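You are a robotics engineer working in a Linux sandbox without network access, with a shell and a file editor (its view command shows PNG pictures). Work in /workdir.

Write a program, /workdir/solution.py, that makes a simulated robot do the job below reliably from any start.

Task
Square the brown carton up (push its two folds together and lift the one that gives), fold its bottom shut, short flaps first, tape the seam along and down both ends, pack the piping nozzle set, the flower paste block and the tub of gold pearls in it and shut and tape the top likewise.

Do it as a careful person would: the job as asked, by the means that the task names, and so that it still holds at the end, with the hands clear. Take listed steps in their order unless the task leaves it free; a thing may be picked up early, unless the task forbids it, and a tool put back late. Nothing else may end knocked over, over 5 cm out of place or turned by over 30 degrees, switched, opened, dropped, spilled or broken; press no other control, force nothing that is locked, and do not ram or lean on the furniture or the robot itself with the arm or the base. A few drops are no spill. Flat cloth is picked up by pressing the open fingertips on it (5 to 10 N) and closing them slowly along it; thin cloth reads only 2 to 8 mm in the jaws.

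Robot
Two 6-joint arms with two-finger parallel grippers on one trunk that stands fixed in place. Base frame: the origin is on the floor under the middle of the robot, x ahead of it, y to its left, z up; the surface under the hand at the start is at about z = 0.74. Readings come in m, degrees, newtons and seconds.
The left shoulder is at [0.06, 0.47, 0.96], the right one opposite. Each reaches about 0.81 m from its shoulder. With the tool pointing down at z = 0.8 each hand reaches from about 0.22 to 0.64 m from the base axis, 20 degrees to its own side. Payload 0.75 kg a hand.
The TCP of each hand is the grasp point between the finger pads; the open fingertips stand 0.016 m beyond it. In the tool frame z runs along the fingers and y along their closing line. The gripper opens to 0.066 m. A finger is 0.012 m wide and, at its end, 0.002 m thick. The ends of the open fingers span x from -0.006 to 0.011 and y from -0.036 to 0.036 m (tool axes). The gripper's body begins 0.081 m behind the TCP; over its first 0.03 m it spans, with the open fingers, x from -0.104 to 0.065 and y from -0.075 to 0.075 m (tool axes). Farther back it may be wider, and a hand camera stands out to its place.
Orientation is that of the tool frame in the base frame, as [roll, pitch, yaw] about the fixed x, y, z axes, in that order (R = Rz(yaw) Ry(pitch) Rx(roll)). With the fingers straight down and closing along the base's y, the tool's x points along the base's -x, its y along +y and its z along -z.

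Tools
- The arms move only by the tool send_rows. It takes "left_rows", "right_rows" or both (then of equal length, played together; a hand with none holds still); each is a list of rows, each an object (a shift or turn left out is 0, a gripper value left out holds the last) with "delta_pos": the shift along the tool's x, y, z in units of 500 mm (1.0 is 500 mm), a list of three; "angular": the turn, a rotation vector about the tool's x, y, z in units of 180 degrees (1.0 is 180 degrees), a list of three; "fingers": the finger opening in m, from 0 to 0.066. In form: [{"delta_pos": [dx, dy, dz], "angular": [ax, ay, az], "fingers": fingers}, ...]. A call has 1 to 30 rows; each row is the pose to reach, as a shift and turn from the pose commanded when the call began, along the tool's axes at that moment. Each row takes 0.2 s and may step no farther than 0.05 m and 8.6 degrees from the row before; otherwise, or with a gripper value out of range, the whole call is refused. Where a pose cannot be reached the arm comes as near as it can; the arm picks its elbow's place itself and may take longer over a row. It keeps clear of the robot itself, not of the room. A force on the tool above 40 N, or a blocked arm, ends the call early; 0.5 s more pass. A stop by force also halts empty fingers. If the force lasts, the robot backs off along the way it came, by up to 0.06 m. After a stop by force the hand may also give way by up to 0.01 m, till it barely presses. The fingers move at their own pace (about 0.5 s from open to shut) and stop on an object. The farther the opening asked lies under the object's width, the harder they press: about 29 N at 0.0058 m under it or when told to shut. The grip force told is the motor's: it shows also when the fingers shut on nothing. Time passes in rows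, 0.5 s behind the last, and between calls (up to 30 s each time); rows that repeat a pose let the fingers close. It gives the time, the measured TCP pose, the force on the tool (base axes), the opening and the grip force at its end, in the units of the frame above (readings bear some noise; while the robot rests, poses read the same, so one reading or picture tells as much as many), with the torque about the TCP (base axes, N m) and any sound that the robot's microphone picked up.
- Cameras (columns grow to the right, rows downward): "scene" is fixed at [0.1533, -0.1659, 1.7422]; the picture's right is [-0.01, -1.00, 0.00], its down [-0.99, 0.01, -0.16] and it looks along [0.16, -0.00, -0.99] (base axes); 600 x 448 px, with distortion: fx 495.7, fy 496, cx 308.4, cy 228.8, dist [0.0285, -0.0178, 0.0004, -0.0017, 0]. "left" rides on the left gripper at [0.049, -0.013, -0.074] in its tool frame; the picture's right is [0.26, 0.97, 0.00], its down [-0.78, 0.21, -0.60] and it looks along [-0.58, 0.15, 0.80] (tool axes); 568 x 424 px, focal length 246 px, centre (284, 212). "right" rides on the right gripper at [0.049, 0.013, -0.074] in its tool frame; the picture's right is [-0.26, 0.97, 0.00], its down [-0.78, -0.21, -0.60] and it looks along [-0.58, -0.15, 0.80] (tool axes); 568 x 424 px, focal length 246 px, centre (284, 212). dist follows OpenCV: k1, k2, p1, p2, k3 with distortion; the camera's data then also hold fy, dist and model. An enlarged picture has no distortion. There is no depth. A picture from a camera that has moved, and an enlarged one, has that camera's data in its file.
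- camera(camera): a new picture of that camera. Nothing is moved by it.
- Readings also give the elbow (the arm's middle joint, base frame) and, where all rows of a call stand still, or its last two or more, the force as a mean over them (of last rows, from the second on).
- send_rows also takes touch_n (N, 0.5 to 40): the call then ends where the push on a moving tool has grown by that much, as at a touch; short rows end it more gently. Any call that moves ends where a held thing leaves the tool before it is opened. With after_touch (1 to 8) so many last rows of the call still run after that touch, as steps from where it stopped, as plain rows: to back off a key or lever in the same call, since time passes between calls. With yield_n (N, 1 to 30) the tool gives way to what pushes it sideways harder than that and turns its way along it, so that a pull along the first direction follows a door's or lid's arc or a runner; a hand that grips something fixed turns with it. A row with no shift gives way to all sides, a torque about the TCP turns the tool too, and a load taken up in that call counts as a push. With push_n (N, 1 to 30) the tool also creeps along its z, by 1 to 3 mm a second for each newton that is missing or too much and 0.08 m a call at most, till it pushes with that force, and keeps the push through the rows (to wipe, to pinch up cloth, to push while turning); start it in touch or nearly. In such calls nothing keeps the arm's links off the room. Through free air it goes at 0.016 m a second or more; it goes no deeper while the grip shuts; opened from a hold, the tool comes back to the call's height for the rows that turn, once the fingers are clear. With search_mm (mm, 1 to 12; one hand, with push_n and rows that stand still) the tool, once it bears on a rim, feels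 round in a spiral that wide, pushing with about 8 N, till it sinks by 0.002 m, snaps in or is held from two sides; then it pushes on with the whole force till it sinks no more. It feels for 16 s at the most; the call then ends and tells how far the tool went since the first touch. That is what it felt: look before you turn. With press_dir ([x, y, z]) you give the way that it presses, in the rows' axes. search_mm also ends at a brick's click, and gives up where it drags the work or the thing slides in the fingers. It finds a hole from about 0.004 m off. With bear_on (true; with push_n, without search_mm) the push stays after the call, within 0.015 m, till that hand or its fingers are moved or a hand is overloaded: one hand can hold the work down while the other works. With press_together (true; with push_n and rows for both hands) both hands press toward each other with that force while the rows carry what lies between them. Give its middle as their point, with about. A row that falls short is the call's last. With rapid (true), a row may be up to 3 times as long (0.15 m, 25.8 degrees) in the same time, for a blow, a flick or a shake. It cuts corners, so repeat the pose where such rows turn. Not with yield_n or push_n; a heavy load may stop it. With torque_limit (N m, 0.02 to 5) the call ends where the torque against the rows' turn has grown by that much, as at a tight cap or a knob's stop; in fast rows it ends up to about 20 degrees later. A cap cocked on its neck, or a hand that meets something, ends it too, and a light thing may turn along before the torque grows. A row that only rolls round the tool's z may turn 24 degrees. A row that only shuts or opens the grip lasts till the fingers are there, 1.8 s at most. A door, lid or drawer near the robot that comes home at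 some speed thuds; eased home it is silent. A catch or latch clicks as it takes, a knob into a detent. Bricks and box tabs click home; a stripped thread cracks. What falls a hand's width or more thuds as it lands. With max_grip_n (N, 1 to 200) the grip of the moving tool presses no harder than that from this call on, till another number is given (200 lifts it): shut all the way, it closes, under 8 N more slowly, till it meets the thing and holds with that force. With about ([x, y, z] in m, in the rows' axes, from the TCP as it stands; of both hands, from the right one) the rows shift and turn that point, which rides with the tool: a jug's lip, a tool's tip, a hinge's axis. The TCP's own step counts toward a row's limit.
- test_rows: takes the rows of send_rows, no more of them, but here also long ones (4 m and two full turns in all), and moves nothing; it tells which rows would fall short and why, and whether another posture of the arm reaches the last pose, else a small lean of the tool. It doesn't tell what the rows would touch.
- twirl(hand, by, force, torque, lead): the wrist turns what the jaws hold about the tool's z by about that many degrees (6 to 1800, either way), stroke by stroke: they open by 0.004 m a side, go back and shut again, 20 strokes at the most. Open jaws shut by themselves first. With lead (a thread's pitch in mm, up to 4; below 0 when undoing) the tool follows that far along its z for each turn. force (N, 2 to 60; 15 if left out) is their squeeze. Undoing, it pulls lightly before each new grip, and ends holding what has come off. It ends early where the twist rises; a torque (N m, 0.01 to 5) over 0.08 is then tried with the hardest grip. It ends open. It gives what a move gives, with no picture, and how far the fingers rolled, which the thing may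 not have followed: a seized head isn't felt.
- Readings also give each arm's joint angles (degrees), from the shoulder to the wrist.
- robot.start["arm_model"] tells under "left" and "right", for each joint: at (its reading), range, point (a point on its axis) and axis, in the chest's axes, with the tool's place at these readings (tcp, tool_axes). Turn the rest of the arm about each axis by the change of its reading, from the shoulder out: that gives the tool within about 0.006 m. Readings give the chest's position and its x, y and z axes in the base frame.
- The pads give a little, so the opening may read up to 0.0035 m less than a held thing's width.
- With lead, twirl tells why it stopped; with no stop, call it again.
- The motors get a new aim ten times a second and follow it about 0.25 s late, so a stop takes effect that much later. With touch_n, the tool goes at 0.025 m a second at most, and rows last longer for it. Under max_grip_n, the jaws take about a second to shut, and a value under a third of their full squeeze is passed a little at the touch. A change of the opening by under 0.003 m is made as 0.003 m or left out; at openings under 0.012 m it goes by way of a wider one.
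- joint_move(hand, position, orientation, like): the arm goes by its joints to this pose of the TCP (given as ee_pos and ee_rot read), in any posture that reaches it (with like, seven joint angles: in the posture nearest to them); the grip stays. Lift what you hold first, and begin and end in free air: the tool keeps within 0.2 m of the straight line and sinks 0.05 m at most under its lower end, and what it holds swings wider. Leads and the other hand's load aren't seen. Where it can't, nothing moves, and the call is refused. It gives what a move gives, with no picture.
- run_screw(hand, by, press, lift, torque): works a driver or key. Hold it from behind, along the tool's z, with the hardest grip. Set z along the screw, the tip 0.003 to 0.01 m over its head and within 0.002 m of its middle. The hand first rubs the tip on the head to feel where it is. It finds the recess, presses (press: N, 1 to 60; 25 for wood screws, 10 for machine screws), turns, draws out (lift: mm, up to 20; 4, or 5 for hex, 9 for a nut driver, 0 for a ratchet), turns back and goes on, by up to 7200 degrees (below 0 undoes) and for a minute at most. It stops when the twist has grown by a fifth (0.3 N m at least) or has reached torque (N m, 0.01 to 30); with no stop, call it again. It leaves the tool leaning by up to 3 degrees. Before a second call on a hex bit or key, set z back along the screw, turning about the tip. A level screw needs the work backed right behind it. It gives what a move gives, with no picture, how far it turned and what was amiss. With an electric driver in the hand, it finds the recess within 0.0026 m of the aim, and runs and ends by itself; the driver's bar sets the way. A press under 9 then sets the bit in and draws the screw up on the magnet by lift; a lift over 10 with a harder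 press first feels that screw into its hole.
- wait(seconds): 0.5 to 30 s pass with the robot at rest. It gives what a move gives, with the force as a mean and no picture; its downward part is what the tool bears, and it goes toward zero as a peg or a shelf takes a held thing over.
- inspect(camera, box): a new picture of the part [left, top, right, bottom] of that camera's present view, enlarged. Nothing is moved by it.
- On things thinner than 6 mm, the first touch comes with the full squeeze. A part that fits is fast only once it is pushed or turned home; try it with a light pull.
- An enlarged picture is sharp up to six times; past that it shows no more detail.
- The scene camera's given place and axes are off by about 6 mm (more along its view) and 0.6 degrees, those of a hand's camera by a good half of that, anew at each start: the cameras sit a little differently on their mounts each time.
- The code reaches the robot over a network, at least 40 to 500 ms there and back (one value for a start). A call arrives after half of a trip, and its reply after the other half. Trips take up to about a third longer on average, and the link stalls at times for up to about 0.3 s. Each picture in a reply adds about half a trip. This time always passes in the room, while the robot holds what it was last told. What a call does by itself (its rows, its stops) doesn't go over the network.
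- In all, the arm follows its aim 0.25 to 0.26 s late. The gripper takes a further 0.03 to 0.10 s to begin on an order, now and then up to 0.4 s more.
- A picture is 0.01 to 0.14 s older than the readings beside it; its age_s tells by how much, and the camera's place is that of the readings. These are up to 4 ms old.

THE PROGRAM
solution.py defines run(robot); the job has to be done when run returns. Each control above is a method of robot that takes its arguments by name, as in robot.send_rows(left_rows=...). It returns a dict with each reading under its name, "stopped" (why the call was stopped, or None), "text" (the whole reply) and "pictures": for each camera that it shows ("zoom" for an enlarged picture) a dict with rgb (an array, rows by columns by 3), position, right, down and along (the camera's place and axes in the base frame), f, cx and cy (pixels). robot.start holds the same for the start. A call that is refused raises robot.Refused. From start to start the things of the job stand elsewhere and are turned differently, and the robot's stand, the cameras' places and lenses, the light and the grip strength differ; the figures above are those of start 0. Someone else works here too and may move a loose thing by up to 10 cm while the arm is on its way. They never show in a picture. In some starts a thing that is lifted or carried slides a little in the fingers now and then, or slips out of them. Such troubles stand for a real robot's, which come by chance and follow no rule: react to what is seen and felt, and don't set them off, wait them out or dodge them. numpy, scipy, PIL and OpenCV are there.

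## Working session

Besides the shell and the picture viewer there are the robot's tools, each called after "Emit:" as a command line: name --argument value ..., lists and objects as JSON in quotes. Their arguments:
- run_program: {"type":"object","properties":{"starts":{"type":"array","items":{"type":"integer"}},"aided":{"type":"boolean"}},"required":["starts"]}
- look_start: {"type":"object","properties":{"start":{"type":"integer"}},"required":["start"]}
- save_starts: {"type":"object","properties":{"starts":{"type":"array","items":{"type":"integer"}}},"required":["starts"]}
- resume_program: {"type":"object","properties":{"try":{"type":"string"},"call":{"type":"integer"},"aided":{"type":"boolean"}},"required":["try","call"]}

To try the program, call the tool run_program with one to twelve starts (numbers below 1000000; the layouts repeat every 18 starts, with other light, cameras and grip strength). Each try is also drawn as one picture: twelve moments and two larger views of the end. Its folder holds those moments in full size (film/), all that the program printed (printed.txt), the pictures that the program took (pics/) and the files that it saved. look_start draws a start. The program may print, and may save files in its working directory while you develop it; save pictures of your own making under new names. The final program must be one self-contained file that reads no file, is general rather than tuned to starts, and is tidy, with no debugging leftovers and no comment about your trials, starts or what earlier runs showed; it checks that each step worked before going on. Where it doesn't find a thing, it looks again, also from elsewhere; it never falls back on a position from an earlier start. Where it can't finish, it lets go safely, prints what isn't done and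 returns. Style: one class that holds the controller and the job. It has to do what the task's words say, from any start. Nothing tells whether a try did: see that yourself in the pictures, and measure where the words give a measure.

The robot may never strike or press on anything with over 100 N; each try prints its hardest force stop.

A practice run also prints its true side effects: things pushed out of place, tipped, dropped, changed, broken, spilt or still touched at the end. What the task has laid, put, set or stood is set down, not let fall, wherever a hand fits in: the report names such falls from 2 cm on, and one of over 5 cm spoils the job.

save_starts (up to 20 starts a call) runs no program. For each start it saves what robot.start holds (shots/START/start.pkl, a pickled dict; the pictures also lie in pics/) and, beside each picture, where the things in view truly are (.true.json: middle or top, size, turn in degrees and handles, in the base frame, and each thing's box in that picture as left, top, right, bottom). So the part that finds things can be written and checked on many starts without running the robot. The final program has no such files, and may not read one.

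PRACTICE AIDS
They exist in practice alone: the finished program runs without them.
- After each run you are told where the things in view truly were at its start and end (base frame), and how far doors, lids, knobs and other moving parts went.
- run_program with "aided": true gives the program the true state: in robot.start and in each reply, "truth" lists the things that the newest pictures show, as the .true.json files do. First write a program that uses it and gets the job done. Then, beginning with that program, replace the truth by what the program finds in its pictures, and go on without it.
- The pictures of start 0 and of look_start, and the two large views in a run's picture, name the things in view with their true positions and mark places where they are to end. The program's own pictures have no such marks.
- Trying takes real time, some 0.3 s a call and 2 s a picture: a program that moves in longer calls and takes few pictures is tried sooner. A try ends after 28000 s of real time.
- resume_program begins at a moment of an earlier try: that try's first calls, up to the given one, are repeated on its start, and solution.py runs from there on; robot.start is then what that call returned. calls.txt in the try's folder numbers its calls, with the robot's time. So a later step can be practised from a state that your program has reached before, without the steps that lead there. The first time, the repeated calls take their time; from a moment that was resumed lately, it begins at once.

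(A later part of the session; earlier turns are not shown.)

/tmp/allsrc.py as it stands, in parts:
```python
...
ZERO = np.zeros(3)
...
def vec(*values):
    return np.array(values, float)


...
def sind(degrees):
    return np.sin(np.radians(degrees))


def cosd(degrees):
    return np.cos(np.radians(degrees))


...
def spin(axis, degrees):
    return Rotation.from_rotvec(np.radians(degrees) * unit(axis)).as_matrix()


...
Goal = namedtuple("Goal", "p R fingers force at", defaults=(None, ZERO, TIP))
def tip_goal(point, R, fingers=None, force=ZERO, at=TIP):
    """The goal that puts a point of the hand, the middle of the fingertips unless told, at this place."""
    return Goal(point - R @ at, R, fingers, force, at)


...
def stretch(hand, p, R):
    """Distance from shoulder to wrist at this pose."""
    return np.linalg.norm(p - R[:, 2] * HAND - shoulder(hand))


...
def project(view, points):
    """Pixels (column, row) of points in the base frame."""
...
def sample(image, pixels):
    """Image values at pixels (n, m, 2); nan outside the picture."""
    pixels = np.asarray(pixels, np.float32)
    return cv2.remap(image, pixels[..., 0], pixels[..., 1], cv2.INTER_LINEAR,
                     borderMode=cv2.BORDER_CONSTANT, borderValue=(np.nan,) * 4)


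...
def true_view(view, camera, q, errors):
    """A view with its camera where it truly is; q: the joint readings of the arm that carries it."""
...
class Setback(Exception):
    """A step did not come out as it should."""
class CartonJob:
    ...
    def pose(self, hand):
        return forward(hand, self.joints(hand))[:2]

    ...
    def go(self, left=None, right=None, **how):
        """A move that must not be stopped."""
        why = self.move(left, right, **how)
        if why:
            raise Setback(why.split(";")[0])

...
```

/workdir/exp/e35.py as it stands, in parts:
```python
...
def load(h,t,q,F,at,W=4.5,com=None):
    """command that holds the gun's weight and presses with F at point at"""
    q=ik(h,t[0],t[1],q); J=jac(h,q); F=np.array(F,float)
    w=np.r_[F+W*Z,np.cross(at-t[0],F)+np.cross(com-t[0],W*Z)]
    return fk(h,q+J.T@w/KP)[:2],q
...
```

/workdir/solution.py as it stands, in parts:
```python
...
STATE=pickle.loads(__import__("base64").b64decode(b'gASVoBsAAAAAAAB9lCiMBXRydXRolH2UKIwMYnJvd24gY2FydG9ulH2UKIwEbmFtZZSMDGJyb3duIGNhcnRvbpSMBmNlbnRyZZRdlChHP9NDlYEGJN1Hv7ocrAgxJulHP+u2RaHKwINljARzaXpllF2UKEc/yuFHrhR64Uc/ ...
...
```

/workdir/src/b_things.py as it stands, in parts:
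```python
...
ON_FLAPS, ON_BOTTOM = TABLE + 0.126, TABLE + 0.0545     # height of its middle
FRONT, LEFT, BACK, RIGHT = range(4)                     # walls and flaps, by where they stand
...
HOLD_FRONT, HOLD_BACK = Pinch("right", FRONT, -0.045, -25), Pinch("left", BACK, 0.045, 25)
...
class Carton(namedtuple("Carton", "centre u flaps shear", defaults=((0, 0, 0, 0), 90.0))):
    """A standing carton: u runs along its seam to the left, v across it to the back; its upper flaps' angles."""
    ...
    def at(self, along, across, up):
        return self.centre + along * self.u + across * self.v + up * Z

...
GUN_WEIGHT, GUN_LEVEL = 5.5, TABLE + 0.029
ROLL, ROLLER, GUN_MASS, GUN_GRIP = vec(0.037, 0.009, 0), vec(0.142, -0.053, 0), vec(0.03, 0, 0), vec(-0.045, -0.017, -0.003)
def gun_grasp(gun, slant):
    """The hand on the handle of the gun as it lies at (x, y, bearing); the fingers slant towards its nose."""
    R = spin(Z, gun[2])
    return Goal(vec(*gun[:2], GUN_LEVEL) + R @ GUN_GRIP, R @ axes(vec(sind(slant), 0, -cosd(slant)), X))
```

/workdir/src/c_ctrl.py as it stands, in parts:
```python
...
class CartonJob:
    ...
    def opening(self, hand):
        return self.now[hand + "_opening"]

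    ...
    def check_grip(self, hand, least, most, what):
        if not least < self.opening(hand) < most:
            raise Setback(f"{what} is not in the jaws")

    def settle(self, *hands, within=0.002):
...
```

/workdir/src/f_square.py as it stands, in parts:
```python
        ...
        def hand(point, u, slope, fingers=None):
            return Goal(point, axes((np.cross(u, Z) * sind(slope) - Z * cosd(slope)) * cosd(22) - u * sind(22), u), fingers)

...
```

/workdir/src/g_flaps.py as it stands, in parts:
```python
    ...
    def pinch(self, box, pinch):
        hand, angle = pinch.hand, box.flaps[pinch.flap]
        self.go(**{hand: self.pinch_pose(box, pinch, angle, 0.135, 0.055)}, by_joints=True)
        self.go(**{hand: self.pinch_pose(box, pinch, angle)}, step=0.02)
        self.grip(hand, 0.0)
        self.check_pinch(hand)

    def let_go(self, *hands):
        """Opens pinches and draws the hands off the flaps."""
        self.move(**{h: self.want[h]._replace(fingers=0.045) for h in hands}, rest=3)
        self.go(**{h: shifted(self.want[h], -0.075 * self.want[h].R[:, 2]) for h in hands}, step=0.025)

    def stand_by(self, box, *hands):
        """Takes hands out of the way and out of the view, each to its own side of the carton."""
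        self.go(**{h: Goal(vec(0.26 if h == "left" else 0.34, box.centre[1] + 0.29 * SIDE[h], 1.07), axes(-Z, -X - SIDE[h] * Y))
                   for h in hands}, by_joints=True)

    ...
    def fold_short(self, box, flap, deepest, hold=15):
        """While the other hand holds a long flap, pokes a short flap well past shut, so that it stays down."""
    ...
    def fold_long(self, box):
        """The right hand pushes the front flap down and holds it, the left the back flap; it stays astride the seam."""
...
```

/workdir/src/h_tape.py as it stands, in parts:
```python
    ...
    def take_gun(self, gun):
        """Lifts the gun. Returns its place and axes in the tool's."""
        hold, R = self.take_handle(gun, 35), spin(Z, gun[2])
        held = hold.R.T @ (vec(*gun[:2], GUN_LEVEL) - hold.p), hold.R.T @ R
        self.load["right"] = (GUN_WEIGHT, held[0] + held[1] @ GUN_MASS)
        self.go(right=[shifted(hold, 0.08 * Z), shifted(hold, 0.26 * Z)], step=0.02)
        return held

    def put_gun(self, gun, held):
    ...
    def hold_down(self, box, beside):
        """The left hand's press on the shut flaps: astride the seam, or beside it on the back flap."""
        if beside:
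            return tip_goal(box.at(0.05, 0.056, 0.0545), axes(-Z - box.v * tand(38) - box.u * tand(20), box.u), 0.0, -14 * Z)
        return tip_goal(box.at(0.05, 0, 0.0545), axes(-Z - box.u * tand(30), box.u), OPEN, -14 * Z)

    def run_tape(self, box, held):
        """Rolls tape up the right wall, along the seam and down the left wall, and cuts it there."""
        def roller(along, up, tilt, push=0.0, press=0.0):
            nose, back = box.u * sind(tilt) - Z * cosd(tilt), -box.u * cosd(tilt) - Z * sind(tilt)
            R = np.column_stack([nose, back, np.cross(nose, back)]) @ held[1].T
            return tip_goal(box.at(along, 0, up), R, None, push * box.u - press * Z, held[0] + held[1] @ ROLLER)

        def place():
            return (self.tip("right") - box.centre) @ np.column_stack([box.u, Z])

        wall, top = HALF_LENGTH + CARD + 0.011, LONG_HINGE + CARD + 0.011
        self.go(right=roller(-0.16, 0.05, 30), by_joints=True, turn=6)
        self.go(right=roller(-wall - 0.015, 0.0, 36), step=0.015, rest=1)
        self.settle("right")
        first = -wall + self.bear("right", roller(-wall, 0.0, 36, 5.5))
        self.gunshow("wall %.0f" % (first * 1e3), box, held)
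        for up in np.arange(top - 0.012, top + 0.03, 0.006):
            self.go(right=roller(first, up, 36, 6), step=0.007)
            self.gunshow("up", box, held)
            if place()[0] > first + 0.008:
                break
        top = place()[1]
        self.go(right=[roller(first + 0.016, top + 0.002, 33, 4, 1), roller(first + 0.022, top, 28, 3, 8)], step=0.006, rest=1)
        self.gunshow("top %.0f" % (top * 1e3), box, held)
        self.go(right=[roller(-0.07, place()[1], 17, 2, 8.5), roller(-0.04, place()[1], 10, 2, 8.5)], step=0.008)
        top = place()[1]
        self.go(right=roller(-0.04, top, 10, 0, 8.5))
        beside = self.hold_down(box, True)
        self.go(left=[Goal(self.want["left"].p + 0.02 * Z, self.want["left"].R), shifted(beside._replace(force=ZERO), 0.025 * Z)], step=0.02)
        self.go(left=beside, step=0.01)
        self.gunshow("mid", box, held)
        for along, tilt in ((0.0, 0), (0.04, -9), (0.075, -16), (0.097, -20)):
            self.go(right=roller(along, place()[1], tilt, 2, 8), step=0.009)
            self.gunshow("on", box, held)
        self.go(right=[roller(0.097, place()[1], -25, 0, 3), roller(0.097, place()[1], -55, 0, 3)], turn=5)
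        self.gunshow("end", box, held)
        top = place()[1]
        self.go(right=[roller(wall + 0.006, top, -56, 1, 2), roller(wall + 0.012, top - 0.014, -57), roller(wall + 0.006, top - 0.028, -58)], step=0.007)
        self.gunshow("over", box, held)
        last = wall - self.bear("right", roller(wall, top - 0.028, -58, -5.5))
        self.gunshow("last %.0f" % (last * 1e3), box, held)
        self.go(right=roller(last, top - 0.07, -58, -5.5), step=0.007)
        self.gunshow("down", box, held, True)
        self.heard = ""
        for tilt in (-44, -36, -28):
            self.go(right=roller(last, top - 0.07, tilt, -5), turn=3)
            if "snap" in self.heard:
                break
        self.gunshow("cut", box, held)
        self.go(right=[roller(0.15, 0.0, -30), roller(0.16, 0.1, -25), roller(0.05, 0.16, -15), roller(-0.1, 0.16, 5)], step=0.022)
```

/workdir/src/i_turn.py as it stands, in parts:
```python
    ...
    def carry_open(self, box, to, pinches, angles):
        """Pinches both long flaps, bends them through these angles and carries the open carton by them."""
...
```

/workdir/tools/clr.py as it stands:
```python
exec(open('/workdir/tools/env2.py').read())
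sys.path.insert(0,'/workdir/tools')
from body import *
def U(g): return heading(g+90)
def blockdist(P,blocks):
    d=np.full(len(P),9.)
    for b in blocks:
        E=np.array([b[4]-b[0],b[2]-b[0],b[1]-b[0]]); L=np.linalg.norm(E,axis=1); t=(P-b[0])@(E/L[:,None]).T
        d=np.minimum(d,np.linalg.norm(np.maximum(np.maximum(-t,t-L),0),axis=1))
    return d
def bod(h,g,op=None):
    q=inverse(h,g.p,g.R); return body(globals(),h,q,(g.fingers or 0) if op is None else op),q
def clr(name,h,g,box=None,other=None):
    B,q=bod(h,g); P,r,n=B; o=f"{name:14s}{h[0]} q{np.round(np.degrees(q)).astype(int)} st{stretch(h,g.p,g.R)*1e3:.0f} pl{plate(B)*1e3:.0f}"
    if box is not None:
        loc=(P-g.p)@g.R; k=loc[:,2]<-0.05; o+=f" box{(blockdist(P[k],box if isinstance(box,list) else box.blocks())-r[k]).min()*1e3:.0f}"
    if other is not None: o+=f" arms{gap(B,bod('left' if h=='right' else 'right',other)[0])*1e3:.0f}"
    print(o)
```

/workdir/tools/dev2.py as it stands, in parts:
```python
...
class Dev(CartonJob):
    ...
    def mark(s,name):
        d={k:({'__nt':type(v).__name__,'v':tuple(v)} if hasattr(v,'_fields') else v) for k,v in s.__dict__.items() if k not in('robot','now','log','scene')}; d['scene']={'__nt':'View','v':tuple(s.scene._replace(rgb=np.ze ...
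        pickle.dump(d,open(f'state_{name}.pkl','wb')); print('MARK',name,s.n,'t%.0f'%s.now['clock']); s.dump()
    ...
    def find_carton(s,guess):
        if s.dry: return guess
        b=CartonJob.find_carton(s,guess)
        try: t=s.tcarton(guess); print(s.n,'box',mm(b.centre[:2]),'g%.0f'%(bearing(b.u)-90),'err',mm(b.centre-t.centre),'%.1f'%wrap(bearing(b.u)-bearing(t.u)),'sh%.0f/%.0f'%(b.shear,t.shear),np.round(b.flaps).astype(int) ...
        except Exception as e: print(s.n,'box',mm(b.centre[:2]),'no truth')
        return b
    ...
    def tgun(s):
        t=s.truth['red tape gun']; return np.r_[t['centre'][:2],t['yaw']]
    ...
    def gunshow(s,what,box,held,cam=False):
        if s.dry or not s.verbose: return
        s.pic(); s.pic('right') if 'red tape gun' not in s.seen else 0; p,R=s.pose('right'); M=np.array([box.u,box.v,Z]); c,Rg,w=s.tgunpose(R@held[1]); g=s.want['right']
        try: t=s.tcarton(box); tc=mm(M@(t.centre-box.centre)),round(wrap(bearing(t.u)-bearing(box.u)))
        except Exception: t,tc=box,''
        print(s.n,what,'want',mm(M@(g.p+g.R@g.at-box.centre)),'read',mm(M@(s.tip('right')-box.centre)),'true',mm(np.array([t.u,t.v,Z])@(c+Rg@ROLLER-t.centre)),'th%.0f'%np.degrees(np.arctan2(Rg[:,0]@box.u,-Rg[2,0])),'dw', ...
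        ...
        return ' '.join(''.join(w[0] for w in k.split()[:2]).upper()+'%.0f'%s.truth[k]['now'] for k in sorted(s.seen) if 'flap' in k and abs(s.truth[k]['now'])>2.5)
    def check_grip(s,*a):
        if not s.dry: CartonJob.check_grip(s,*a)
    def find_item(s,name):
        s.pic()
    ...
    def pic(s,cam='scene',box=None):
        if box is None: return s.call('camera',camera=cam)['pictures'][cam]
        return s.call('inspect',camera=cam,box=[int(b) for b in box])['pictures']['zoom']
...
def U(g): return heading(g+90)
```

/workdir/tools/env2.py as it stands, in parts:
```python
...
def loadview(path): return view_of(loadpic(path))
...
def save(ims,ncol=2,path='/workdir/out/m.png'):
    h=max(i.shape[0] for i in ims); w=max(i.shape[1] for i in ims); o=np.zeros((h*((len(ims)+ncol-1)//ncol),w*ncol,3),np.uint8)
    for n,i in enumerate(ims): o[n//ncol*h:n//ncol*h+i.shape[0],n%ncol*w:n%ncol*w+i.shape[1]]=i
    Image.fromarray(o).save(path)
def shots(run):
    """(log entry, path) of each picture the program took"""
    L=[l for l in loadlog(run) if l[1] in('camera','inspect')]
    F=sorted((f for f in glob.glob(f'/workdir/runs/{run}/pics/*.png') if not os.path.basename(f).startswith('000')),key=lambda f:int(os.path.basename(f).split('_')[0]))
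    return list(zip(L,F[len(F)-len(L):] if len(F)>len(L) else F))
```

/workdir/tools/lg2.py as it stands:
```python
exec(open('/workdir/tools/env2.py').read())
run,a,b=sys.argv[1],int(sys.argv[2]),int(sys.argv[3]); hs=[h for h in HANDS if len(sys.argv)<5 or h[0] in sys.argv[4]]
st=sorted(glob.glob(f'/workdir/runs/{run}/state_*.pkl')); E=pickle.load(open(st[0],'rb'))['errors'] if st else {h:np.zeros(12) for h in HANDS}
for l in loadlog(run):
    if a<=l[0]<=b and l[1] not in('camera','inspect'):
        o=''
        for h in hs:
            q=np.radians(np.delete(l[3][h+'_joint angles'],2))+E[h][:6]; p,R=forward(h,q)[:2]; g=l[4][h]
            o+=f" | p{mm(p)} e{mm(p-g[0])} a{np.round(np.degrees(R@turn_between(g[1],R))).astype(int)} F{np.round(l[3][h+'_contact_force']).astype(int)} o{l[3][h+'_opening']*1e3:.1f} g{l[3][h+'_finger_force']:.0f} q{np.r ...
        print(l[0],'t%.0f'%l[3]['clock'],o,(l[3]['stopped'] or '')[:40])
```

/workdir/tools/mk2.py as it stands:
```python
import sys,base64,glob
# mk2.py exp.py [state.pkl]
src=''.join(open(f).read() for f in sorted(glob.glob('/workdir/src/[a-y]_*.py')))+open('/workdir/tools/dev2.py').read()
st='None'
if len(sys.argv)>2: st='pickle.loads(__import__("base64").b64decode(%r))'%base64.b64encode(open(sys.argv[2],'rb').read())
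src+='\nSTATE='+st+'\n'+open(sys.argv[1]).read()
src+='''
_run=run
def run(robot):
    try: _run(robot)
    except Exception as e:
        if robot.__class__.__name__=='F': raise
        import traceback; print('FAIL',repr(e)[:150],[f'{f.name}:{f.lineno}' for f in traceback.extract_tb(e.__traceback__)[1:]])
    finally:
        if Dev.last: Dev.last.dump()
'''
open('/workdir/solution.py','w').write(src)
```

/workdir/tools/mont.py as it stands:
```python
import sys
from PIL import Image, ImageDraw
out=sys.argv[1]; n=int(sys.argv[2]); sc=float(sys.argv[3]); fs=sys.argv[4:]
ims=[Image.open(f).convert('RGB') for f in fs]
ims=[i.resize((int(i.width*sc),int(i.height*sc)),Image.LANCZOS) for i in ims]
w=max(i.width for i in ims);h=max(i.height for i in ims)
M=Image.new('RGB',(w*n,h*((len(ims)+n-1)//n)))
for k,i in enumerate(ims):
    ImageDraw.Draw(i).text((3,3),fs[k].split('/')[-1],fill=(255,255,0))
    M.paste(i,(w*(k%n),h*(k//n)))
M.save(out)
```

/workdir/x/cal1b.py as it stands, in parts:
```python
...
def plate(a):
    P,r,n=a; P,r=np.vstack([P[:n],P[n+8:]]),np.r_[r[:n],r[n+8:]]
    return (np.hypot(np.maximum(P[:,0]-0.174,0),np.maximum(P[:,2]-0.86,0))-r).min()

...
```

```bash
cd /workdir
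P=runs/054_start10/pics; ls $P | grep png | tail -14 | tr '\n' ' '; python3 tools/mont.py out/m.png 3 0.75 $(ls $P/*zoom.png | tail -7 | sed -n '1p;3p;7p'); python3 tools/lg2.py 054_start10 343 349 | cut -c1-230; sed -n '300,322p' runs/054_start10/calls.txt | cut -c1-100; sed -n '316,322p' runs/053_start10/calls.txt | cut -c1-100
```

```text
378_zoom.png 383_scene.png 386_scene.png 391_zoom.png 404_zoom.png 405_scene.png 415_scene.png 420_zoom.png 421_scene.png 429_scene.png 434_zoom.png 435_scene.png 445_scene.png 450_zoom.png 343 t700  | p[300  72 897] e[ 0  0 -4] a[1 0 0] F[ 1 -4  5] o2.6 g33 q[62 25 87 -8 66 60] | p[356 -83 978] e[-2  0 -2] a[0 1 0] F[-4 -7 -2] o55.0 g0 q[56 25 71 -7 82 61] 
344 t701  | p[300  72 897] e[ 0  0 -4] a[1 0 0] F[ 0 -2  6] o2.6 g33 q[62 25 87 -8 66 60] | p[366 -84 900] e[-2  2 -1] a[0 0 0] F[0 2 3] o55.0 g0 q[55 29 79 -8 69 62] 
345 t703  | p[300  72 897] e[ 0  0 -4] a[1 0 0] F[ 1 -2  5] o2.6 g33 q[62 25 87 -8 66 60] | p[367 -84 899] e[-2  1 -3] a[0 0 0] F[-3 -4  0] o2.6 g33 q[55 29 80 -8 69 62] 
346 t709  | p[300 102 892] e[-3  1 -1] a[0 1 0] F[-5  3 -1] o2.6 g33 q[ 50  10 117  32  30  22] | p[ 363 -113  893] e[-3  1  0] a[0 1 0] F[-5 -3  1] o2.2 g33 q[ 44  14 112  28  29  30] 
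347 t712  | p[366 159 892] e[-1  0 -1] a[0 1 0] F[ 2 -2  3] o2.6 g33 q[ 32  20 102  36  60 -25] | p[294 -53 893] e[-4  3  0] a[0 0 0] F[0 2 3] o2.2 g33 q[ 67  16 108 -30  33 131] 
348 t714  | p[366 160 891] e[-2  1 -2] a[0 1 0] F[1 0 2] o45.4 g0 q[ 32  20 102  36  60 -25] | p[296 -55 891] e[-3  0 -2] a[-1  0  1] F[-1  0  1] o45.4 g0 q[ 67  16 108 -29  33 130] 
349 t715  | p[382 195 954] e[-2  1 -4] a[0 1 0] F[ 1  0 -5] o45.4 g0 q[ 26  14  98  33  71 -23] | p[266 -78 956] e[-1  0 -1] a[0 0 0] F[ 2  6 -1] o45.4 g0 q[ 70   5 110 -26  43 128] 
300 620.0 s send_rows
301 620.1 s camera
302 621.6 s send_rows
303 622.6 s send_rows
304 623.6 s send_rows
305 623.7 s camera
306 625.8 s send_rows
307 625.9 s camera
308 627.6 s send_rows
309 627.7 s camera
310 633.8 s send_rows
311 639.2 s send_rows
312 642.0 s send_rows
313 644.2 s send_rows
314 646.7 s send_rows
315 648.3 s send_rows
316 648.4 s camera
317 650.6 s send_rows
318 652.6 s send_rows
319 652.7 s inspect
320 652.8 s inspect
321 656.5 s send_rows
322 657.9 s send_rows
316 648.4 s camera
317 650.6 s send_rows
318 652.6 s send_rows
319 652.7 s inspect
320 655.2 s send_rows
321 655.3 s camera
322 657.3 s send_rows
```

View /workdir/out/m.png

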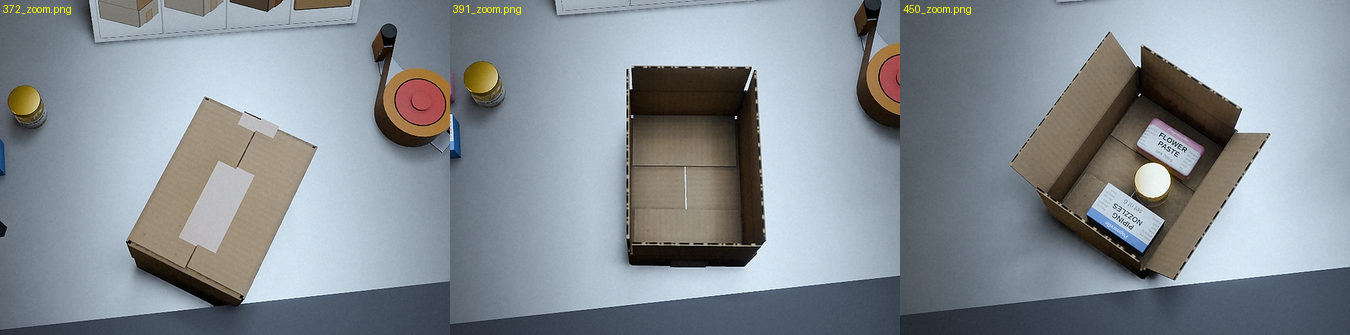

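```bash
cd /workdir
python3 - <<'E'
s=open('src/h_tape.py').read()
a=s.index('        for up in np.arange(top - 0.012'); b=s.index('        self.go(right=[roller(-0.07, place()[1], 17')
s=s[:a]+'''        self.go(right=roller(first, top - 0.018, 36, 6), step=0.007)
        climbing = place()[0]
        for up in np.arange(top - 0.008, top + 0.045, 0.007):
            self.go(right=roller(first, up, 36, 6), step=0.007)
            self.gunshow("up", box, held)
            if place()[0] > climbing + 0.011:
                break
        else:
            raise Setback("the roller does not get over the edge")
        along, top = place()
        self.go(right=[roller(along + 0.002, top, 33, 3), roller(along + 0.004, top - 0.006, 28, 2.5, 8)], step=0.006, rest=1)
        self.gunshow("top %.0f" % (top * 1e3), box, held)
        if place()[1] < top - 0.028:
            raise Setback("the roller slid off the edge")
'''+s[b:]
s=s.replace("roller(-0.07, place()[1], 17, 2, 8.5), roller(-0.04","roller(-0.065, place()[1], 17, 2, 8.5), roller(-0.04")
s=s.replace("-56, 1, 2)","-54, 1, 2)").replace("-57)","-55)").replace("-58","-55").replace("-55, 0, 3)","-52, 0, 3)").replace("top - 0.07,","top - 0.062,")
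open('src/h_tape.py','w').write(s)
s=open('src/g_flaps.py').read()
s+='''
    def shut(self, box):
        """Folds the upper flaps in, the short ones first; the right hand has the front flap."""
        box = self.fold_short(box, LEFT, 152)
        self.stand_by(box, "left")
        box = self.find_carton(box)
        self.pinch(box, HOLD_BACK)
        self.let_go("right")
        self.stand_by(box, "right")
        box = self.fold_short(self.find_carton(box), RIGHT, 152)
        self.stand_by(box, "right")
        box = self.fold_long(self.find_carton(box))
        self.stand_by(box, "right")
        return self.find_carton(box)
'''
open('src/g_flaps.py','w').write(s)
E
cat > x/g8.py <<'E'
def run(robot):
    b=Dev(robot,STATE); cx=0.335; box=b.find_carton(Carton(vec(.332,.055,ON_BOTTOM),U(50),(-30,0,-30,0)))
    box=b.carry_open(box,Carton(vec(cx+0.005,-0.035,ON_BOTTOM),U(50)),(HOLD_BACK,HOLD_FRONT),(-15,0,8,0)); b.let_go('left'); b.stand_by(box,'left')
    box=b.find_carton(box); b.mark('o')
    box=b.shut(box); b.mark('p'); gun=b.tgun()
    b.go(left=b.hold_down(box,False)._replace(p=b.pose('left')[0]),step=0.01)
    held=b.take_gun(gun); b.mark('q')
    b.run_tape(box,held); b.put_gun(gun,held); b.pic(); print(b.tgun())
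    b.go(left=[Goal(b.want['left'].p+0.03*Z,b.want['left'].R),Goal(b.want['left'].p+0.08*Z+0.03*box.v,b.want['left'].R)]); b.stand_by(box,'left')
    box=b.find_carton(box); b.mark('r')
E
python3 tools/mk2.py x/g8.py runs/054_start10/state_n.pkl && python3 tools/dry2.py runs/054_start10 397 2>&1| tail -20 | cut -c1-200
```

```text
>>> 423 ['fold_short:1066'] {'arms': 16}
>>> 444 ['fold_short:1066'] {'arms': 13}
Traceback (most recent call last):
  File "/workdir/tools/dry2.py", line 67, in <module>
    G['run'](r); print('dry ok, calls to',r.k,'sim s',round(r.t),file=o)
    ~~~~~~~~^^^
  File "/workdir/solution.py", line 1382, in run
    try: _run(robot)
         ~~~~^^^^^^^
  File "/workdir/solution.py", line 1376, in run
    b.run_tape(box,held); b.put_gun(gun,held); b.pic(); print(b.tgun())
    ~~~~~~~~~~^^^^^^^^^^
  File "/workdir/solution.py", line 1177, in run_tape
    raise Setback("the roller does not get over the edge")
<run_path>.Setback: the roller does not get over the edge
```

```bash
cd /workdir && python3 - <<'E'
s=open('src/c_ctrl.py').read()
s=s.replace('''        if not least < self.opening(hand) < most:
            raise Setback(f"{what} is not in the jaws")
''','''        self.expect(least < self.opening(hand) < most, f"{what} is not in the jaws")
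''').replace('''    def check_grip(''','''    def expect(self, holds, otherwise):
        if not holds:
            raise Setback(otherwise)

    def check_grip(''')
open('src/c_ctrl.py','w').write(s)
s=open('src/h_tape.py').read()
s=s.replace('''        else:
            raise Setback("the roller does not get over the edge")
        along, top = place()
''','''        along, top = place()
        self.expect(along > climbing + 0.011, "the roller does not get over the edge")
        top = self.dry_top(top)
''').replace('''        if place()[1] < top - 0.028:
            raise Setback("the roller slid off the edge")
''','''        self.expect(place()[1] > top - 0.028, "the roller slid off the edge")
''')
s=s.replace("        top = self.dry_top(top)\n","")
open('src/h_tape.py','w').write(s)
s=open('tools/dev2.py').read()
s=s.replace('''    def check_grip(s,*a):
        if not s.dry: CartonJob.check_grip(s,*a)
''','''    def expect(s,*a):
        if not s.dry: CartonJob.expect(s,*a)
    def pose(s,h):
        return (s.want[h].p,s.want[h].R) if getattr(s,'dry',0) and hasattr(s,'want') and 'trim' in s.__dict__ else CartonJob.pose(s,h)
''')
open('tools/dev2.py','w').write(s)
E
python3 tools/mk2.py x/g8.py runs/054_start10/state_n.pkl && python3 tools/dry2.py runs/054_start10 397 2>&1| tail -20 | cut -c1-200
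```

```text
>>> 423 ['fold_short:1069'] {'arms': 16}
>>> 445 ['fold_short:1069'] {'arms': 16}
dry ok, calls to 508 sim s 249
```

Emit:
resume_program --try "054_start10" --call 397 --aided true

```text
start 10: the program ran to its end; ended at 1063 s after 145 calls; force stops 0; side effects: none; picture: runs/055_start10/film.png
truly, at the start (base frame, m): brown carton middle [0.352, -0.018, 0.742], turned -100.0 degrees; piping nozzle set middle [0.284, 0.248, 0.76], turned 39.0 degrees; brown carton inside top [0.308, -0.01, 0.818], turned -100.0 degrees; flower paste block middle [0.398, 0.242, 0.757], turned -127.0 degrees; tub of gold pearls middle [0.494, 0.216, 0.772], turned -70.0 degrees; brown carton left wall middle [0.357, 0.012, 0.748], turned to 2.0 degrees (shut 90.0, open 0.0); brown carton left bottom flap middle [0.274, 0.027, 0.748], turned to 0.0 degrees (shut 90.0, open 0.0); brown carton left top flap middle [0.441, -0.004, 0.748], turned to 0.0 degrees (shut 90.0, open 0.0); brown carton front bottom flap middle [0.264, -0.001, 0.742], turned to 0.0 degrees (shut 90.0, open 0.0); brown carton front top flap middle [0.439, -0.034, 0.742], turned to 0.0 degrees (shut 90.0, open 0.0); brown carton back wall middle [0.324, -0.165, 0.751], turned to 178.0 degrees (shut 90.0, open 0.0); brown carton back bottom flap middle [0.237, -0.149, 0.751], turned to 0.0 degrees (shut 90.0, open 0.0); brown carton back top flap middle [0.412, -0.181, 0.751], turned to 0.0 degrees (shut 90.0, open 0.0); carton leaflet middle [0.708, -0.068, 0.873], turned -92.0 degrees; red tape gun middle [0.389, -0.362, 0.769], turned 20.0 degrees
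truly, at the end (base frame, m): brown carton middle [0.304, -0.105, 0.792], turned 150.0 degrees; piping nozzle set middle [0.286, -0.018, 0.767], turned 59.0 degrees; flower paste block middle [0.384, -0.077, 0.764], turned -117.0 degrees; tub of gold pearls middle [0.333, -0.056, 0.775], turned -98.0 degrees; red tape gun middle [0.435, -0.344, 0.769], turned 40.0 degrees; brown carton left wall middle [0.433, -0.091, 0.792], turned to 89.0 degrees (shut 90.0, open 0.0); brown carton left top flap middle [0.4, -0.073, 0.839], turned to 90.0 degrees (shut 90.0, open 0.0); brown carton front top flap middle [0.323, -0.072, 0.843], turned to 90.2 degrees (shut 90.0, open 0.0); brown carton right top flap middle [0.281, -0.003, 0.839], turned to 90.0 degrees (shut 90.0, open 0.0); brown carton back top flap middle [0.359, -0.004, 0.843], turned to 90.3 degrees (shut 90.0, open 0.0); brown carton left bottom flap middle [0.4, -0.073, 0.745], turned to 89.7 degrees (shut 90.0, open 0.0); brown carton right wall middle [0.248, 0.015, 0.792], turned to 89.0 degrees (shut 90.0, open 0.0); brown carton front bottom flap middle [0.323, -0.072, 0.742], turned to 90.0 degrees (shut 90.0, open 0.0); brown carton back wall middle [0.378, 0.029, 0.792], turned to 91.0 degrees (shut 90.0, open 0.0); brown carton back bottom flap middle [0.359, -0.004, 0.742], turned to 90.0 degrees (shut 90.0, open 0.0)
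truly, parts that move: brown carton left wall turns from 90 (shut) to 0 (open) degrees: 2 at the start, 2 to 91 on the way, 89 at the end; brown carton left bottom flap turns from 90 (shut) to 0 (open) degrees: 0 at the start, 0 to 90 on the way, 89.7 at the end; brown carton left top flap turns from 90 (shut) to 0 (open) degrees: 0 at the start, 0 to 138.8 on the way, 90 at the end; brown carton front bottom flap turns from 90 (shut) to 0 (open) degrees: 0 at the start, 0 to 90.2 on the way, 90 at the end; brown carton front top flap turns from 90 (shut) to 0 (open) degrees: 0 at the start, -30.7 to 90.3 on the way, 90.2 at the end; brown carton back wall turns from 90 (shut) to 0 (open) degrees: 178 at the start, 89 to 178 on the way, 91 at the end; brown carton back bottom flap turns from 90 (shut) to 0 (open) degrees: 0 at the start, 0 to 90.3 on the way, 90 at the end; brown carton back top flap turns from 90 (shut) to 0 (open) degrees: 0 at the start, -31.8 to 90.3 on the way, 90.3 at the end
/l17 481 box [340 -32] g60 err [1 6 2] 0.8 sh91/89 [90 90 90 90] s0.96 BB90 BT87 FB90 FT86 LB90 LT90 RT90
MARK p 481 t971
MARK q 488 t986
494 wall -119 want [-120    0    0] read [-119   -7    0] true [-118   15  -13] th35 dw [-0.  8.  3.] o22.4 box [-2 -5 -2] -1
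  !! 495 ['heard: rip, snap, rip']
497 up want [-119    0   57] read [-112   -7   52] true [-117    9   32] th32 dw [-1.  6.  5.] o23.0 box [-2 -5 -2] -1
  !! 498 ['heard: rip']
499 up want [-119    0   64] read [-112   -7   58] true [-117    9   38] th32 dw [-1.  6.  6.] o23.0 box [-2 -5 -2] -1
501 up want [-119    0   72] read [-112   -7   66] true [-118    8   44] th31 dw [-1.  6.  6.] o23.0 box [-2 -5 -2] -1
  !! 502 ['heard: rip']
503 up want [-119    0   79] read [-110   -7   77] true [-110    9   63] th34 dw [0. 6. 4.] o23.0 box [-2 -5 -2] -1
505 up want [-119    0   86] read [-73   0  95] true [-70  12  80] th39 dw [-1.  6.  3.] o22.1 box [-2 -5 -2] -1
  !! 506 ['heard: rip']
507 top 95 want [-69   0  89] read [-63  -8  74] true [-56   7  65] th28 dw [ 1.  6. -0.] o21.8 box [-2 -5 -2] -1
  !! 508 ['heard: rip']
512 mid want [-40   0  72] read [-40  -1  71] true [-28   7  65] th12 dw [-0.  4. -3.] o22.1 box [-2 -5 -2] -1
  !! 513 ['heard: rip']
514 on want [ 0  0 71] read [ 7 -3 72] true [17  4 64] th4 dw [ 1.  3. -3.] o22.1 box [-2 -5 -2] -1
  !! 515 ['heard: rip, rip']
516 on want [40  0 72] read [51 -1 73] true [58  8 65] th-5 dw [ 1.  4. -3.] o22.1 box [-2 -5 -2] -1
  !! 517 ['heard: rip']
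518 on want [75  0 73] read [84  0 72] true [81  3 63] th-15 dw [ 1.  2. -1.] o21.8 box [-2 -5 -2] -1
  !! 519 ['heard: rip']
520 on want [97  0 72] read [105   1  70] true [99  1 63] th-19 dw [ 1.  1. -0.] o21.8 box [-2 -5 -2] -1
  !! 521 ['heard: rip']
522 end want [97  0 70] read [97 -3 65] true [86 -3 62] th-52 dw [ 1.  0. -0.] o21.8 box [-2 -5 -2] -1
  !! 523 ['heard: rip']
524 over want [125   0  37] read [126   5  56] true [116   6  56] th-58 dw [ 1.  1. -1.] o21.8 box [-2 -5 -2] -1
526 last 121 want [119   0  37] read [121   2  62] true [113   6  57] th-58 dw [ 0.  1. -2.] o21.8 box [-3 -6 -2] 0
528 down want [121   0   3] read [123   9  55] true [113   9  56] th-64 dw [ 1. -1. -0.] o21.8 box [-4 -6 -2] 0
532 cut want [121   0   3] read [120  21  61] true [116   8  56] th-34 dw [ 1. -4. -1.] o21.8 box [-5 -6 -2] 0
  !! 533 ['heard: rip, snap, rip, snap']
[ 0.435 -0.344 40.   ]
542 box [342 -32] g61 err [0 6 2] 0.8 sh91/89 [90 90 90 90] s0.76 BB90 BT90 FB90 FT90 LB90 LT90 RT90
MARK r 542 t1063
```

```bash
cd /workdir && sed -n '1,26p' runs/055_start10/printed.txt | cut -c1-420; P=runs/055_start10/pics; python3 tools/mont.py out/m.png 3 0.75 $(ls $P/*zoom.png | tail -3); python3 tools/lg2.py 055_start10 482 493 r;  python3 tools/lg2.py 055_start10 521 531 r
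```

```text
398 box [332  56] g50 err [2 7 2] 0.4 sh89/91 [-32   1 -30   0] s0.75 BT-30 FB90 FT-30 LB90 RB90
410 box [338 -37] g51 err [1 6 2] 0.1 sh89/91 [  0   0 -10   0] s0.50 BB90 BT-11 FB90 LB90 RB90
MARK o 410 t846
-1/r59/d0/l4 13/r59/d-0/l4 25/r59/d-3/l4 38/r58/d-3/l7 52/r60/d-3/l11 67/r60/d-2/l11 81/r58/d-1/l10 97/r58/d2/l8 109/r53/d3/l8 123/r51/d4/l7 135/r50/d6/l9 135/r46/d8/l16 137/r47/d10/l22 425 poke sh 90.9 t 90 y 141.0 c [280 -96 793] BB90 BT-11 FB90 LB90 RB90 RT132 d  Le[13 -8 15] Re[-16   9  -3]
429 box [334 -33] g52 err [0 5 1] 0.5 sh89/91 [  0  83 -10   0] s0.58 BB90 BT-11 FB90 LB90 RT80
436 box [335 -33] g52 err [2 8 2] 0.6 sh89/91 [-10  83  -9  -1] s0.73 BB90 BT-11 FB90 FT-9 LB90 RT80
-2/r57/d1/l3 6/r56/d1/l12 11/r59/d0/l21 25/r59/d0/l23 40/r65/d0/l20 58/r65/d0/l13 74/r66/d0/l7 90/r63/d0/l5 106/r58/d0/l11 118/r52/d0/l16 134/r48/d0/l17 146/r44/d0/l20 146/r46/d1/l26 146/r46/d1/l32 452 poke sh 90.8 t 90 y 143.0 c [ 288 -100  793] BB90 BT-11 FB90 FT-9 LB90 LT139 RT80 d  Le[ 3 -1  1] Re[-24  21   5]
456 box [337 -34] g54 err [0 6 2] 0.4 sh90/91 [ -9  83 -11  89] s0.78 BB90 BT-12 FB90 FT-9 LB90 LT84 RT80
-13/r59/d0/l3 1/r60/d-1/l5 13/r60/d-4/l4 26/r60/d-5/l5 32/r60/d-12/l12 48/r56/d-13/l13 62/r57/d-12/l14 79/r60/d-4/l13 93/r66/d4/l9 -17/r48/d0/l3 -7/r47/d-1/l8 1/r46/d-1/l14 13/r47/d-1/l16 25/r47/d-2/l17 35/r47/d-2/l21 47/r48/d-1/l23 60/r47/d-1/l25 72/r49/d0/l25 87/r51/d1/l22 92/r52/d1/l17 481 box [340 -32] g60 err [1 6 2] 0.8 sh91/89 [90 90 90 90] s0.96 BB90 BT87 FB90 FT86 LB90 LT90 RT90
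MARK p 481 t971
MARK q 488 t986
494 wall -119 want [-120    0    0] read [-119   -7    0] true [-118   15  -13] th35 dw [-0.  8.  3.] o22.4 box [-2 -5 -2] -1
  !! 495 ['heard: rip, snap, rip']
497 up want [-119    0   57] read [-112   -7   52] true [-117    9   32] th32 dw [-1.  6.  5.] o23.0 box [-2 -5 -2] -1
  !! 498 ['heard: rip']
499 up want [-119    0   64] read [-112   -7   58] true [-117    9   38] th32 dw [-1.  6.  6.] o23.0 box [-2 -5 -2] -1
501 up want [-119    0   72] read [-112   -7   66] true [-118    8   44] th31 dw [-1.  6.  6.] o23.0 box [-2 -5 -2] -1
  !! 502 ['heard: rip']
503 up want [-119    0   79] read [-110   -7   77] true [-110    9   63] th34 dw [0. 6. 4.] o23.0 box [-2 -5 -2] -1
505 up want [-119    0   86] read [-73   0  95] true [-70  12  80] th39 dw [-1.  6.  3.] o22.1 box [-2 -5 -2] -1
  !! 506 ['heard: rip']
507 top 95 want [-69   0  89] read [-63  -8  74] true [-56   7  65] th28 dw [ 1.  6. -0.] o21.8 box [-2 -5 -2] -1
  !! 508 ['heard: rip']
512 mid want [-40   0  72] read [-40  -1  71] true [-28   7  65] th12 dw [-0.  4. -3.] o22.1 box [-2 -5 -2] -1
  !! 513 ['heard: rip']
514 on want [ 0  0 71] read [ 7 -3 72] true [17  4 64] th4 dw [ 1.  3. -3.] o22.1 box [-2 -5 -2] -1
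482 t974  | p[ 340 -325 1073] e[ 0 -1  3] a[0 0 0] F[ 0  0 -4] o65.9 g0 q[27 -9 97  0 91 72] 
483 t977  | p[ 398 -397  868] e[0 3 2] a[0 0 0] F[ 1 -1  2] o49.9 g0 q[ -1   0 140  62  26  84] 
484 t978  | p[ 401 -400  814] e[3 1 3] a[0 0 0] F[ 1 -1  3] o49.9 g0 q[ -1  11 141  90  23  53] 
485 t979  | p[ 397 -401  810] e[-1 -1 -1] a[0 0 0] F[1 0 2] o49.9 g0 q[ -1  11 142  92  23  51] 
486 t981  | p[ 397 -403  765] e[-2 -2 -1] a[0 0 0] F[-3  1  2] o49.9 g0 q[ -2  22 142 115  25  26] 
487 t982  | p[ 396 -403  765] e[-2 -2 -1] a[0 0 0] F[-4  1  3] o21.8 g33 q[ -2  22 142 114  25  27] 
488 t986  | p[ 398 -399 1027] e[0 2 1] a[1 0 0] F[ 2  0 -9] o21.8 g33 q[ -2 -19 123  31  53 123] 
489 t992  | p[ 584 -178  992] e[-4 -7  3] a[ 1  6 -3] F[-10  -2  -4] o21.8 g33 q[ 14  34  72  64  61 -51] 
490 t993  | p[ 586 -171  988] e[-2  0  0] a[1 1 0] F[-10  -2  -4] o21.8 g32 q[ 14  36  70  66  62 -57] 
491 t995  | p[ 576 -164  926] e[-2  2  1] a[1 1 0] F[ 2  1 -2] o21.8 g33 q[ 15  41  75  73  61 -64] 
492 t996  | p[ 578 -166  923] e[-1  0 -2] a[0 0 0] F[-8 -2 -3] o21.8 g33 q[ 15  41  75  71  60 -63] 
493 t997  | p[ 565 -166  921] e[ 0 -7 -4] a[1 2 0] F[17 -1 -6] o22.4 g33 q[ 15  39  79  73  60 -65] 
521 t1028  | p[ 147   79 1003] e[-1 -1 -5] a[-1  0  0] F[ 1 -8 -3] o21.8 g33 q[ 99  26  89 -78  62  50] 
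523 t1030  | p[109 102 979] e[-8  4 11] a[-2 -3  2] F[-4  2  4] o21.8 g32 q[103  34  83 -82  66  49] 
525 t1032  | p[110  98 981] e[-13   2  13] a[-2 -4  3] F[-10  14   0] o21.8 g33 q[104  33  84 -83  67  49] 
527 t1034  | p[ 98 103 962] e[-24   7  28] a[-5 -9  6] F[-13  10  12] o21.8 g33 q[105  36  85 -87  67  49] 
529 t1035  | p[119  91 992] e[-27   9  34] a[-4 -9  7] F[-13  12  11] o21.8 g33 q[101  27  91 -84  58  53] 
530 t1036  | p[ 142   80 1012] e[-24   9  42] a[-2 -9  7] F[-12  11  15] o21.8 g33 q[ 98  21  95 -81  51  57] 
531 t1038  | p[ 170   69 1028] e[-18  11  49] a[ 0 -8  6] F[-9 13 20] o21.8 g33 q[ 93  15  99 -80  43  61] 
```

View /workdir/out/m.png

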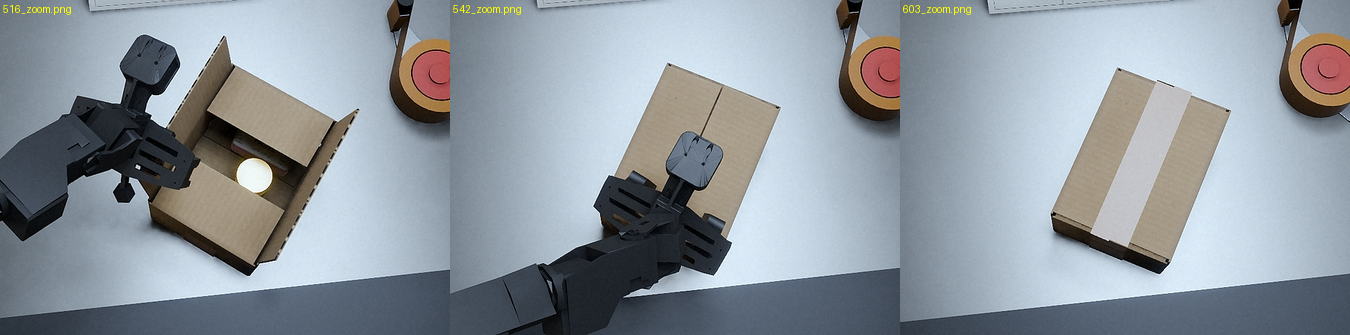

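```bash
cd /workdir
cat > /tmp/t.py <<'E'
exec(open('/workdir/tools/clr.py').read())
gun=vec(.42,-.36,30); hold,R=gun_grasp(gun,35),spin(Z,gun[2]); held=hold.R.T@(vec(*gun[:2],GUN_LEVEL)-hold.p),hold.R.T@R
A=np.radians(np.arange(0,360,15)); GP=np.vstack([np.c_[ROLL[0]+.054*np.cos(A),ROLL[1]+.054*np.sin(A),np.full(24,z)] for z in(-.029,.029)]+[np.c_[ROLLER[0]+.012*np.cos(A),ROLLER[1]+.012*np.sin(A),np.full(24,z)] for z in(-.029,.029)]+[[(x,y,z) for x in np.linspace(-.153,-.025,6) for y in(-.028,-.006) for z in(-.015,.015)]]+[[(x,-.065,-.029) for x in np.linspace(0,.14,8)]])
def roller(box,along,up,tilt):
    nose,back=box.u*sind(tilt)-Z*cosd(tilt),-box.u*cosd(tilt)-Z*sind(tilt); Rg=np.column_stack([nose,back,np.cross(nose,back)])
    g=tip_goal(box.at(along,0,up),Rg@held[1].T,0.022,ZERO,held[0]+held[1]@ROLLER); return g,box.at(along,0,up)+(GP-ROLLER)@Rg.T
for cz in(ON_BOTTOM,ON_FLAPS):
 for cx,cy in((.335,-.035),(.335,-.06),(.375,-.035)):
  for gam in(40,50,60):
    box=Carton(vec(cx,cy,cz),U(gam),(90,)*4); o=f'{cz:.2f} {cx} {cy} {gam}'
    for a in((-.135,0,36),(-.12,.09,36),(.14,.04,-55),(.12,-.005,-55),(.12,-.005,-48)):
        g,P=roller(box,*a); B,q=bod('right',g); pl=np.hypot(np.maximum(P[:,0]-.174,0),np.maximum(P[:,2]-.86,0)).min(); AP=np.vstack([P,B[0]])
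        lf=(0.74*0+ (0.097-(AP[:,2]-0.74)*0.73+AP[:,0]))[AP[:,2]<1.005].max() if a[0]<0 else 0
        o+=f" | st{stretch('right',g.p,g.R)*1e3:.0f} q5 {np.degrees(q[4]):.0f} "+(f"lf{lf*1e3:.0f}" if a[0]<0 else f"pl{plate(B)*1e3:.0f}/{pl*1e3:.0f}")
    print(o)
E
python3 /tmp/t.py
```

```text
0.79 0.335 -0.035 40 | st382 q5 44 lf590 | st399 q5 44 lf515 | st623 q5 89 pl60/34 | st602 q5 86 pl17/6 | st582 q5 79 pl40/16
0.79 0.335 -0.035 50 | st447 q5 51 lf621 | st458 q5 53 lf544 | st563 q5 77 pl62/20 | st544 q5 74 pl17/0 | st526 q5 69 pl40/4
0.79 0.335 -0.035 60 | st509 q5 60 lf646 | st517 q5 63 lf567 | st500 q5 68 pl62/4 | st482 q5 65 pl17/0 | st467 q5 60 pl40/0
0.79 0.335 -0.06 40 | st379 q5 47 lf590 | st395 q5 47 lf515 | st598 q5 87 pl62/34 | st577 q5 82 pl17/6 | st558 q5 77 pl40/16
0.79 0.335 -0.06 50 | st442 q5 54 lf621 | st453 q5 56 lf544 | st539 q5 76 pl62/20 | st519 q5 73 pl17/0 | st501 q5 68 pl40/4
0.79 0.335 -0.06 60 | st504 q5 62 lf646 | st511 q5 65 lf567 | st477 q5 68 pl62/4 | st458 q5 65 pl17/0 | st443 q5 60 pl40/0
0.79 0.375 -0.035 40 | st421 q5 45 lf630 | st436 q5 45 lf555 | st619 q5 85 pl60/55 | st599 q5 81 pl17/42 | st580 q5 76 pl40/52
0.79 0.375 -0.035 50 | st486 q5 53 lf661 | st495 q5 55 lf584 | st557 q5 73 pl62/41 | st538 q5 70 pl17/21 | st522 q5 65 pl40/32
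0.79 0.375 -0.035 60 | st548 q5 63 lf686 | st554 q5 67 lf607 | st492 q5 64 pl62/28 | st475 q5 61 pl17/5 | st462 q5 56 pl40/20
0.87 0.335 -0.035 40 | st399 q5 45 lf538 | st431 q5 48 lf463 | st636 q5 91 pl119/57 | st610 q5 88 pl88/54 | st594 q5 84 pl111/54
0.87 0.335 -0.035 50 | st461 q5 54 lf569 | st486 q5 58 lf492 | st578 q5 81 pl134/47 | st553 q5 76 pl89/41 | st539 q5 72 pl111/41
0.87 0.335 -0.035 60 | st522 q5 63 lf594 | st542 q5 68 lf515 | st516 q5 70 pl134/41 | st492 q5 67 pl89/32 | st481 q5 62 pl111/32
0.87 0.335 -0.06 40 | st396 q5 48 lf538 | st427 q5 51 lf463 | st612 q5 91 pl120/57 | st586 q5 85 pl89/54 | st569 q5 81 pl111/54
0.87 0.335 -0.06 50 | st457 q5 56 lf569 | st481 q5 60 lf492 | st554 q5 79 pl134/47 | st528 q5 75 pl89/41 | st515 q5 71 pl111/41
0.87 0.335 -0.06 60 | st517 q5 65 lf594 | st536 q5 70 lf515 | st493 q5 70 pl134/41 | st468 q5 67 pl89/32 | st457 q5 62 pl111/32
0.87 0.375 -0.035 40 | st437 q5 46 lf578 | st465 q5 50 lf503 | st632 q5 87 pl119/91 | st607 q5 85 pl88/84 | st591 q5 80 pl111/93
0.87 0.375 -0.035 50 | st499 q5 56 lf609 | st521 q5 61 lf532 | st571 q5 76 pl134/78 | st547 q5 72 pl89/72 | st535 q5 67 pl111/81
0.87 0.375 -0.035 60 | st560 q5 67 lf634 | st577 q5 73 lf555 | st508 q5 66 pl134/69 | st485 q5 62 pl89/60 | st476 q5 57 pl111/70
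```

```bash
cd /workdir && cat > /tmp/t.py <<'E'
exec(open('/workdir/tools/env2.py').read())
E=pickle.load(open('runs/052_start10/state_i.pkl','rb'))['errors']
ims=[]
for f,cam in(('296_zoom','scene'),('294_right','right')):
    v=loadview(f'runs/052_start10/pics/{f}.png')
    l=[s for s in shots('052_start10') if f in s[1]][0][0]
    v=true_view(v,cam,np.radians(np.delete(l[4]['right_joint angles'],2)),E[cam]) if cam!='scene' else v
    t=[t for t in l[3] if 'gun' in t['name']][0]; print(t)
    R=spin(Z,t['yaw']); g=np.stack(np.meshgrid(np.arange(-.18,.18,.0006),np.arange(.09,-.09,-.0006),[0.]),-1)[:,:,0]
    for z in(0.742,0.795):
        P=vec(*t['centre'][:2],z)+g@R.T; im=np.nan_to_num(sample(v.rgb.astype(np.float32),project(v,P))).astype(np.uint8).copy()
        for x in range(-150,151,50):
            for y in(-50,0,50): cv2.circle(im,(int((x+180)/.6),int((90-y)/.6)),2,(0,255,0),-1)
        ims.append(im)
save(ims,2)
E
python3 /tmp/t.py
```

```text
{'name': 'red tape gun', 'centre': [0.389, -0.362, 0.769], 'size': [0.307, 0.125, 0.058], 'yaw': 20.0, 'tilt': 0, 'foot_top_z': [0.74, 0.798], 'handles': [[0.308, -0.411, 0.769]]}
{'name': 'red tape gun', 'centre': [0.389, -0.362, 0.769], 'size': [0.307, 0.125, 0.058], 'yaw': 20.0, 'tilt': 0, 'foot_top_z': [0.74, 0.798], 'handles': [[0.308, -0.411, 0.769]]}
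```

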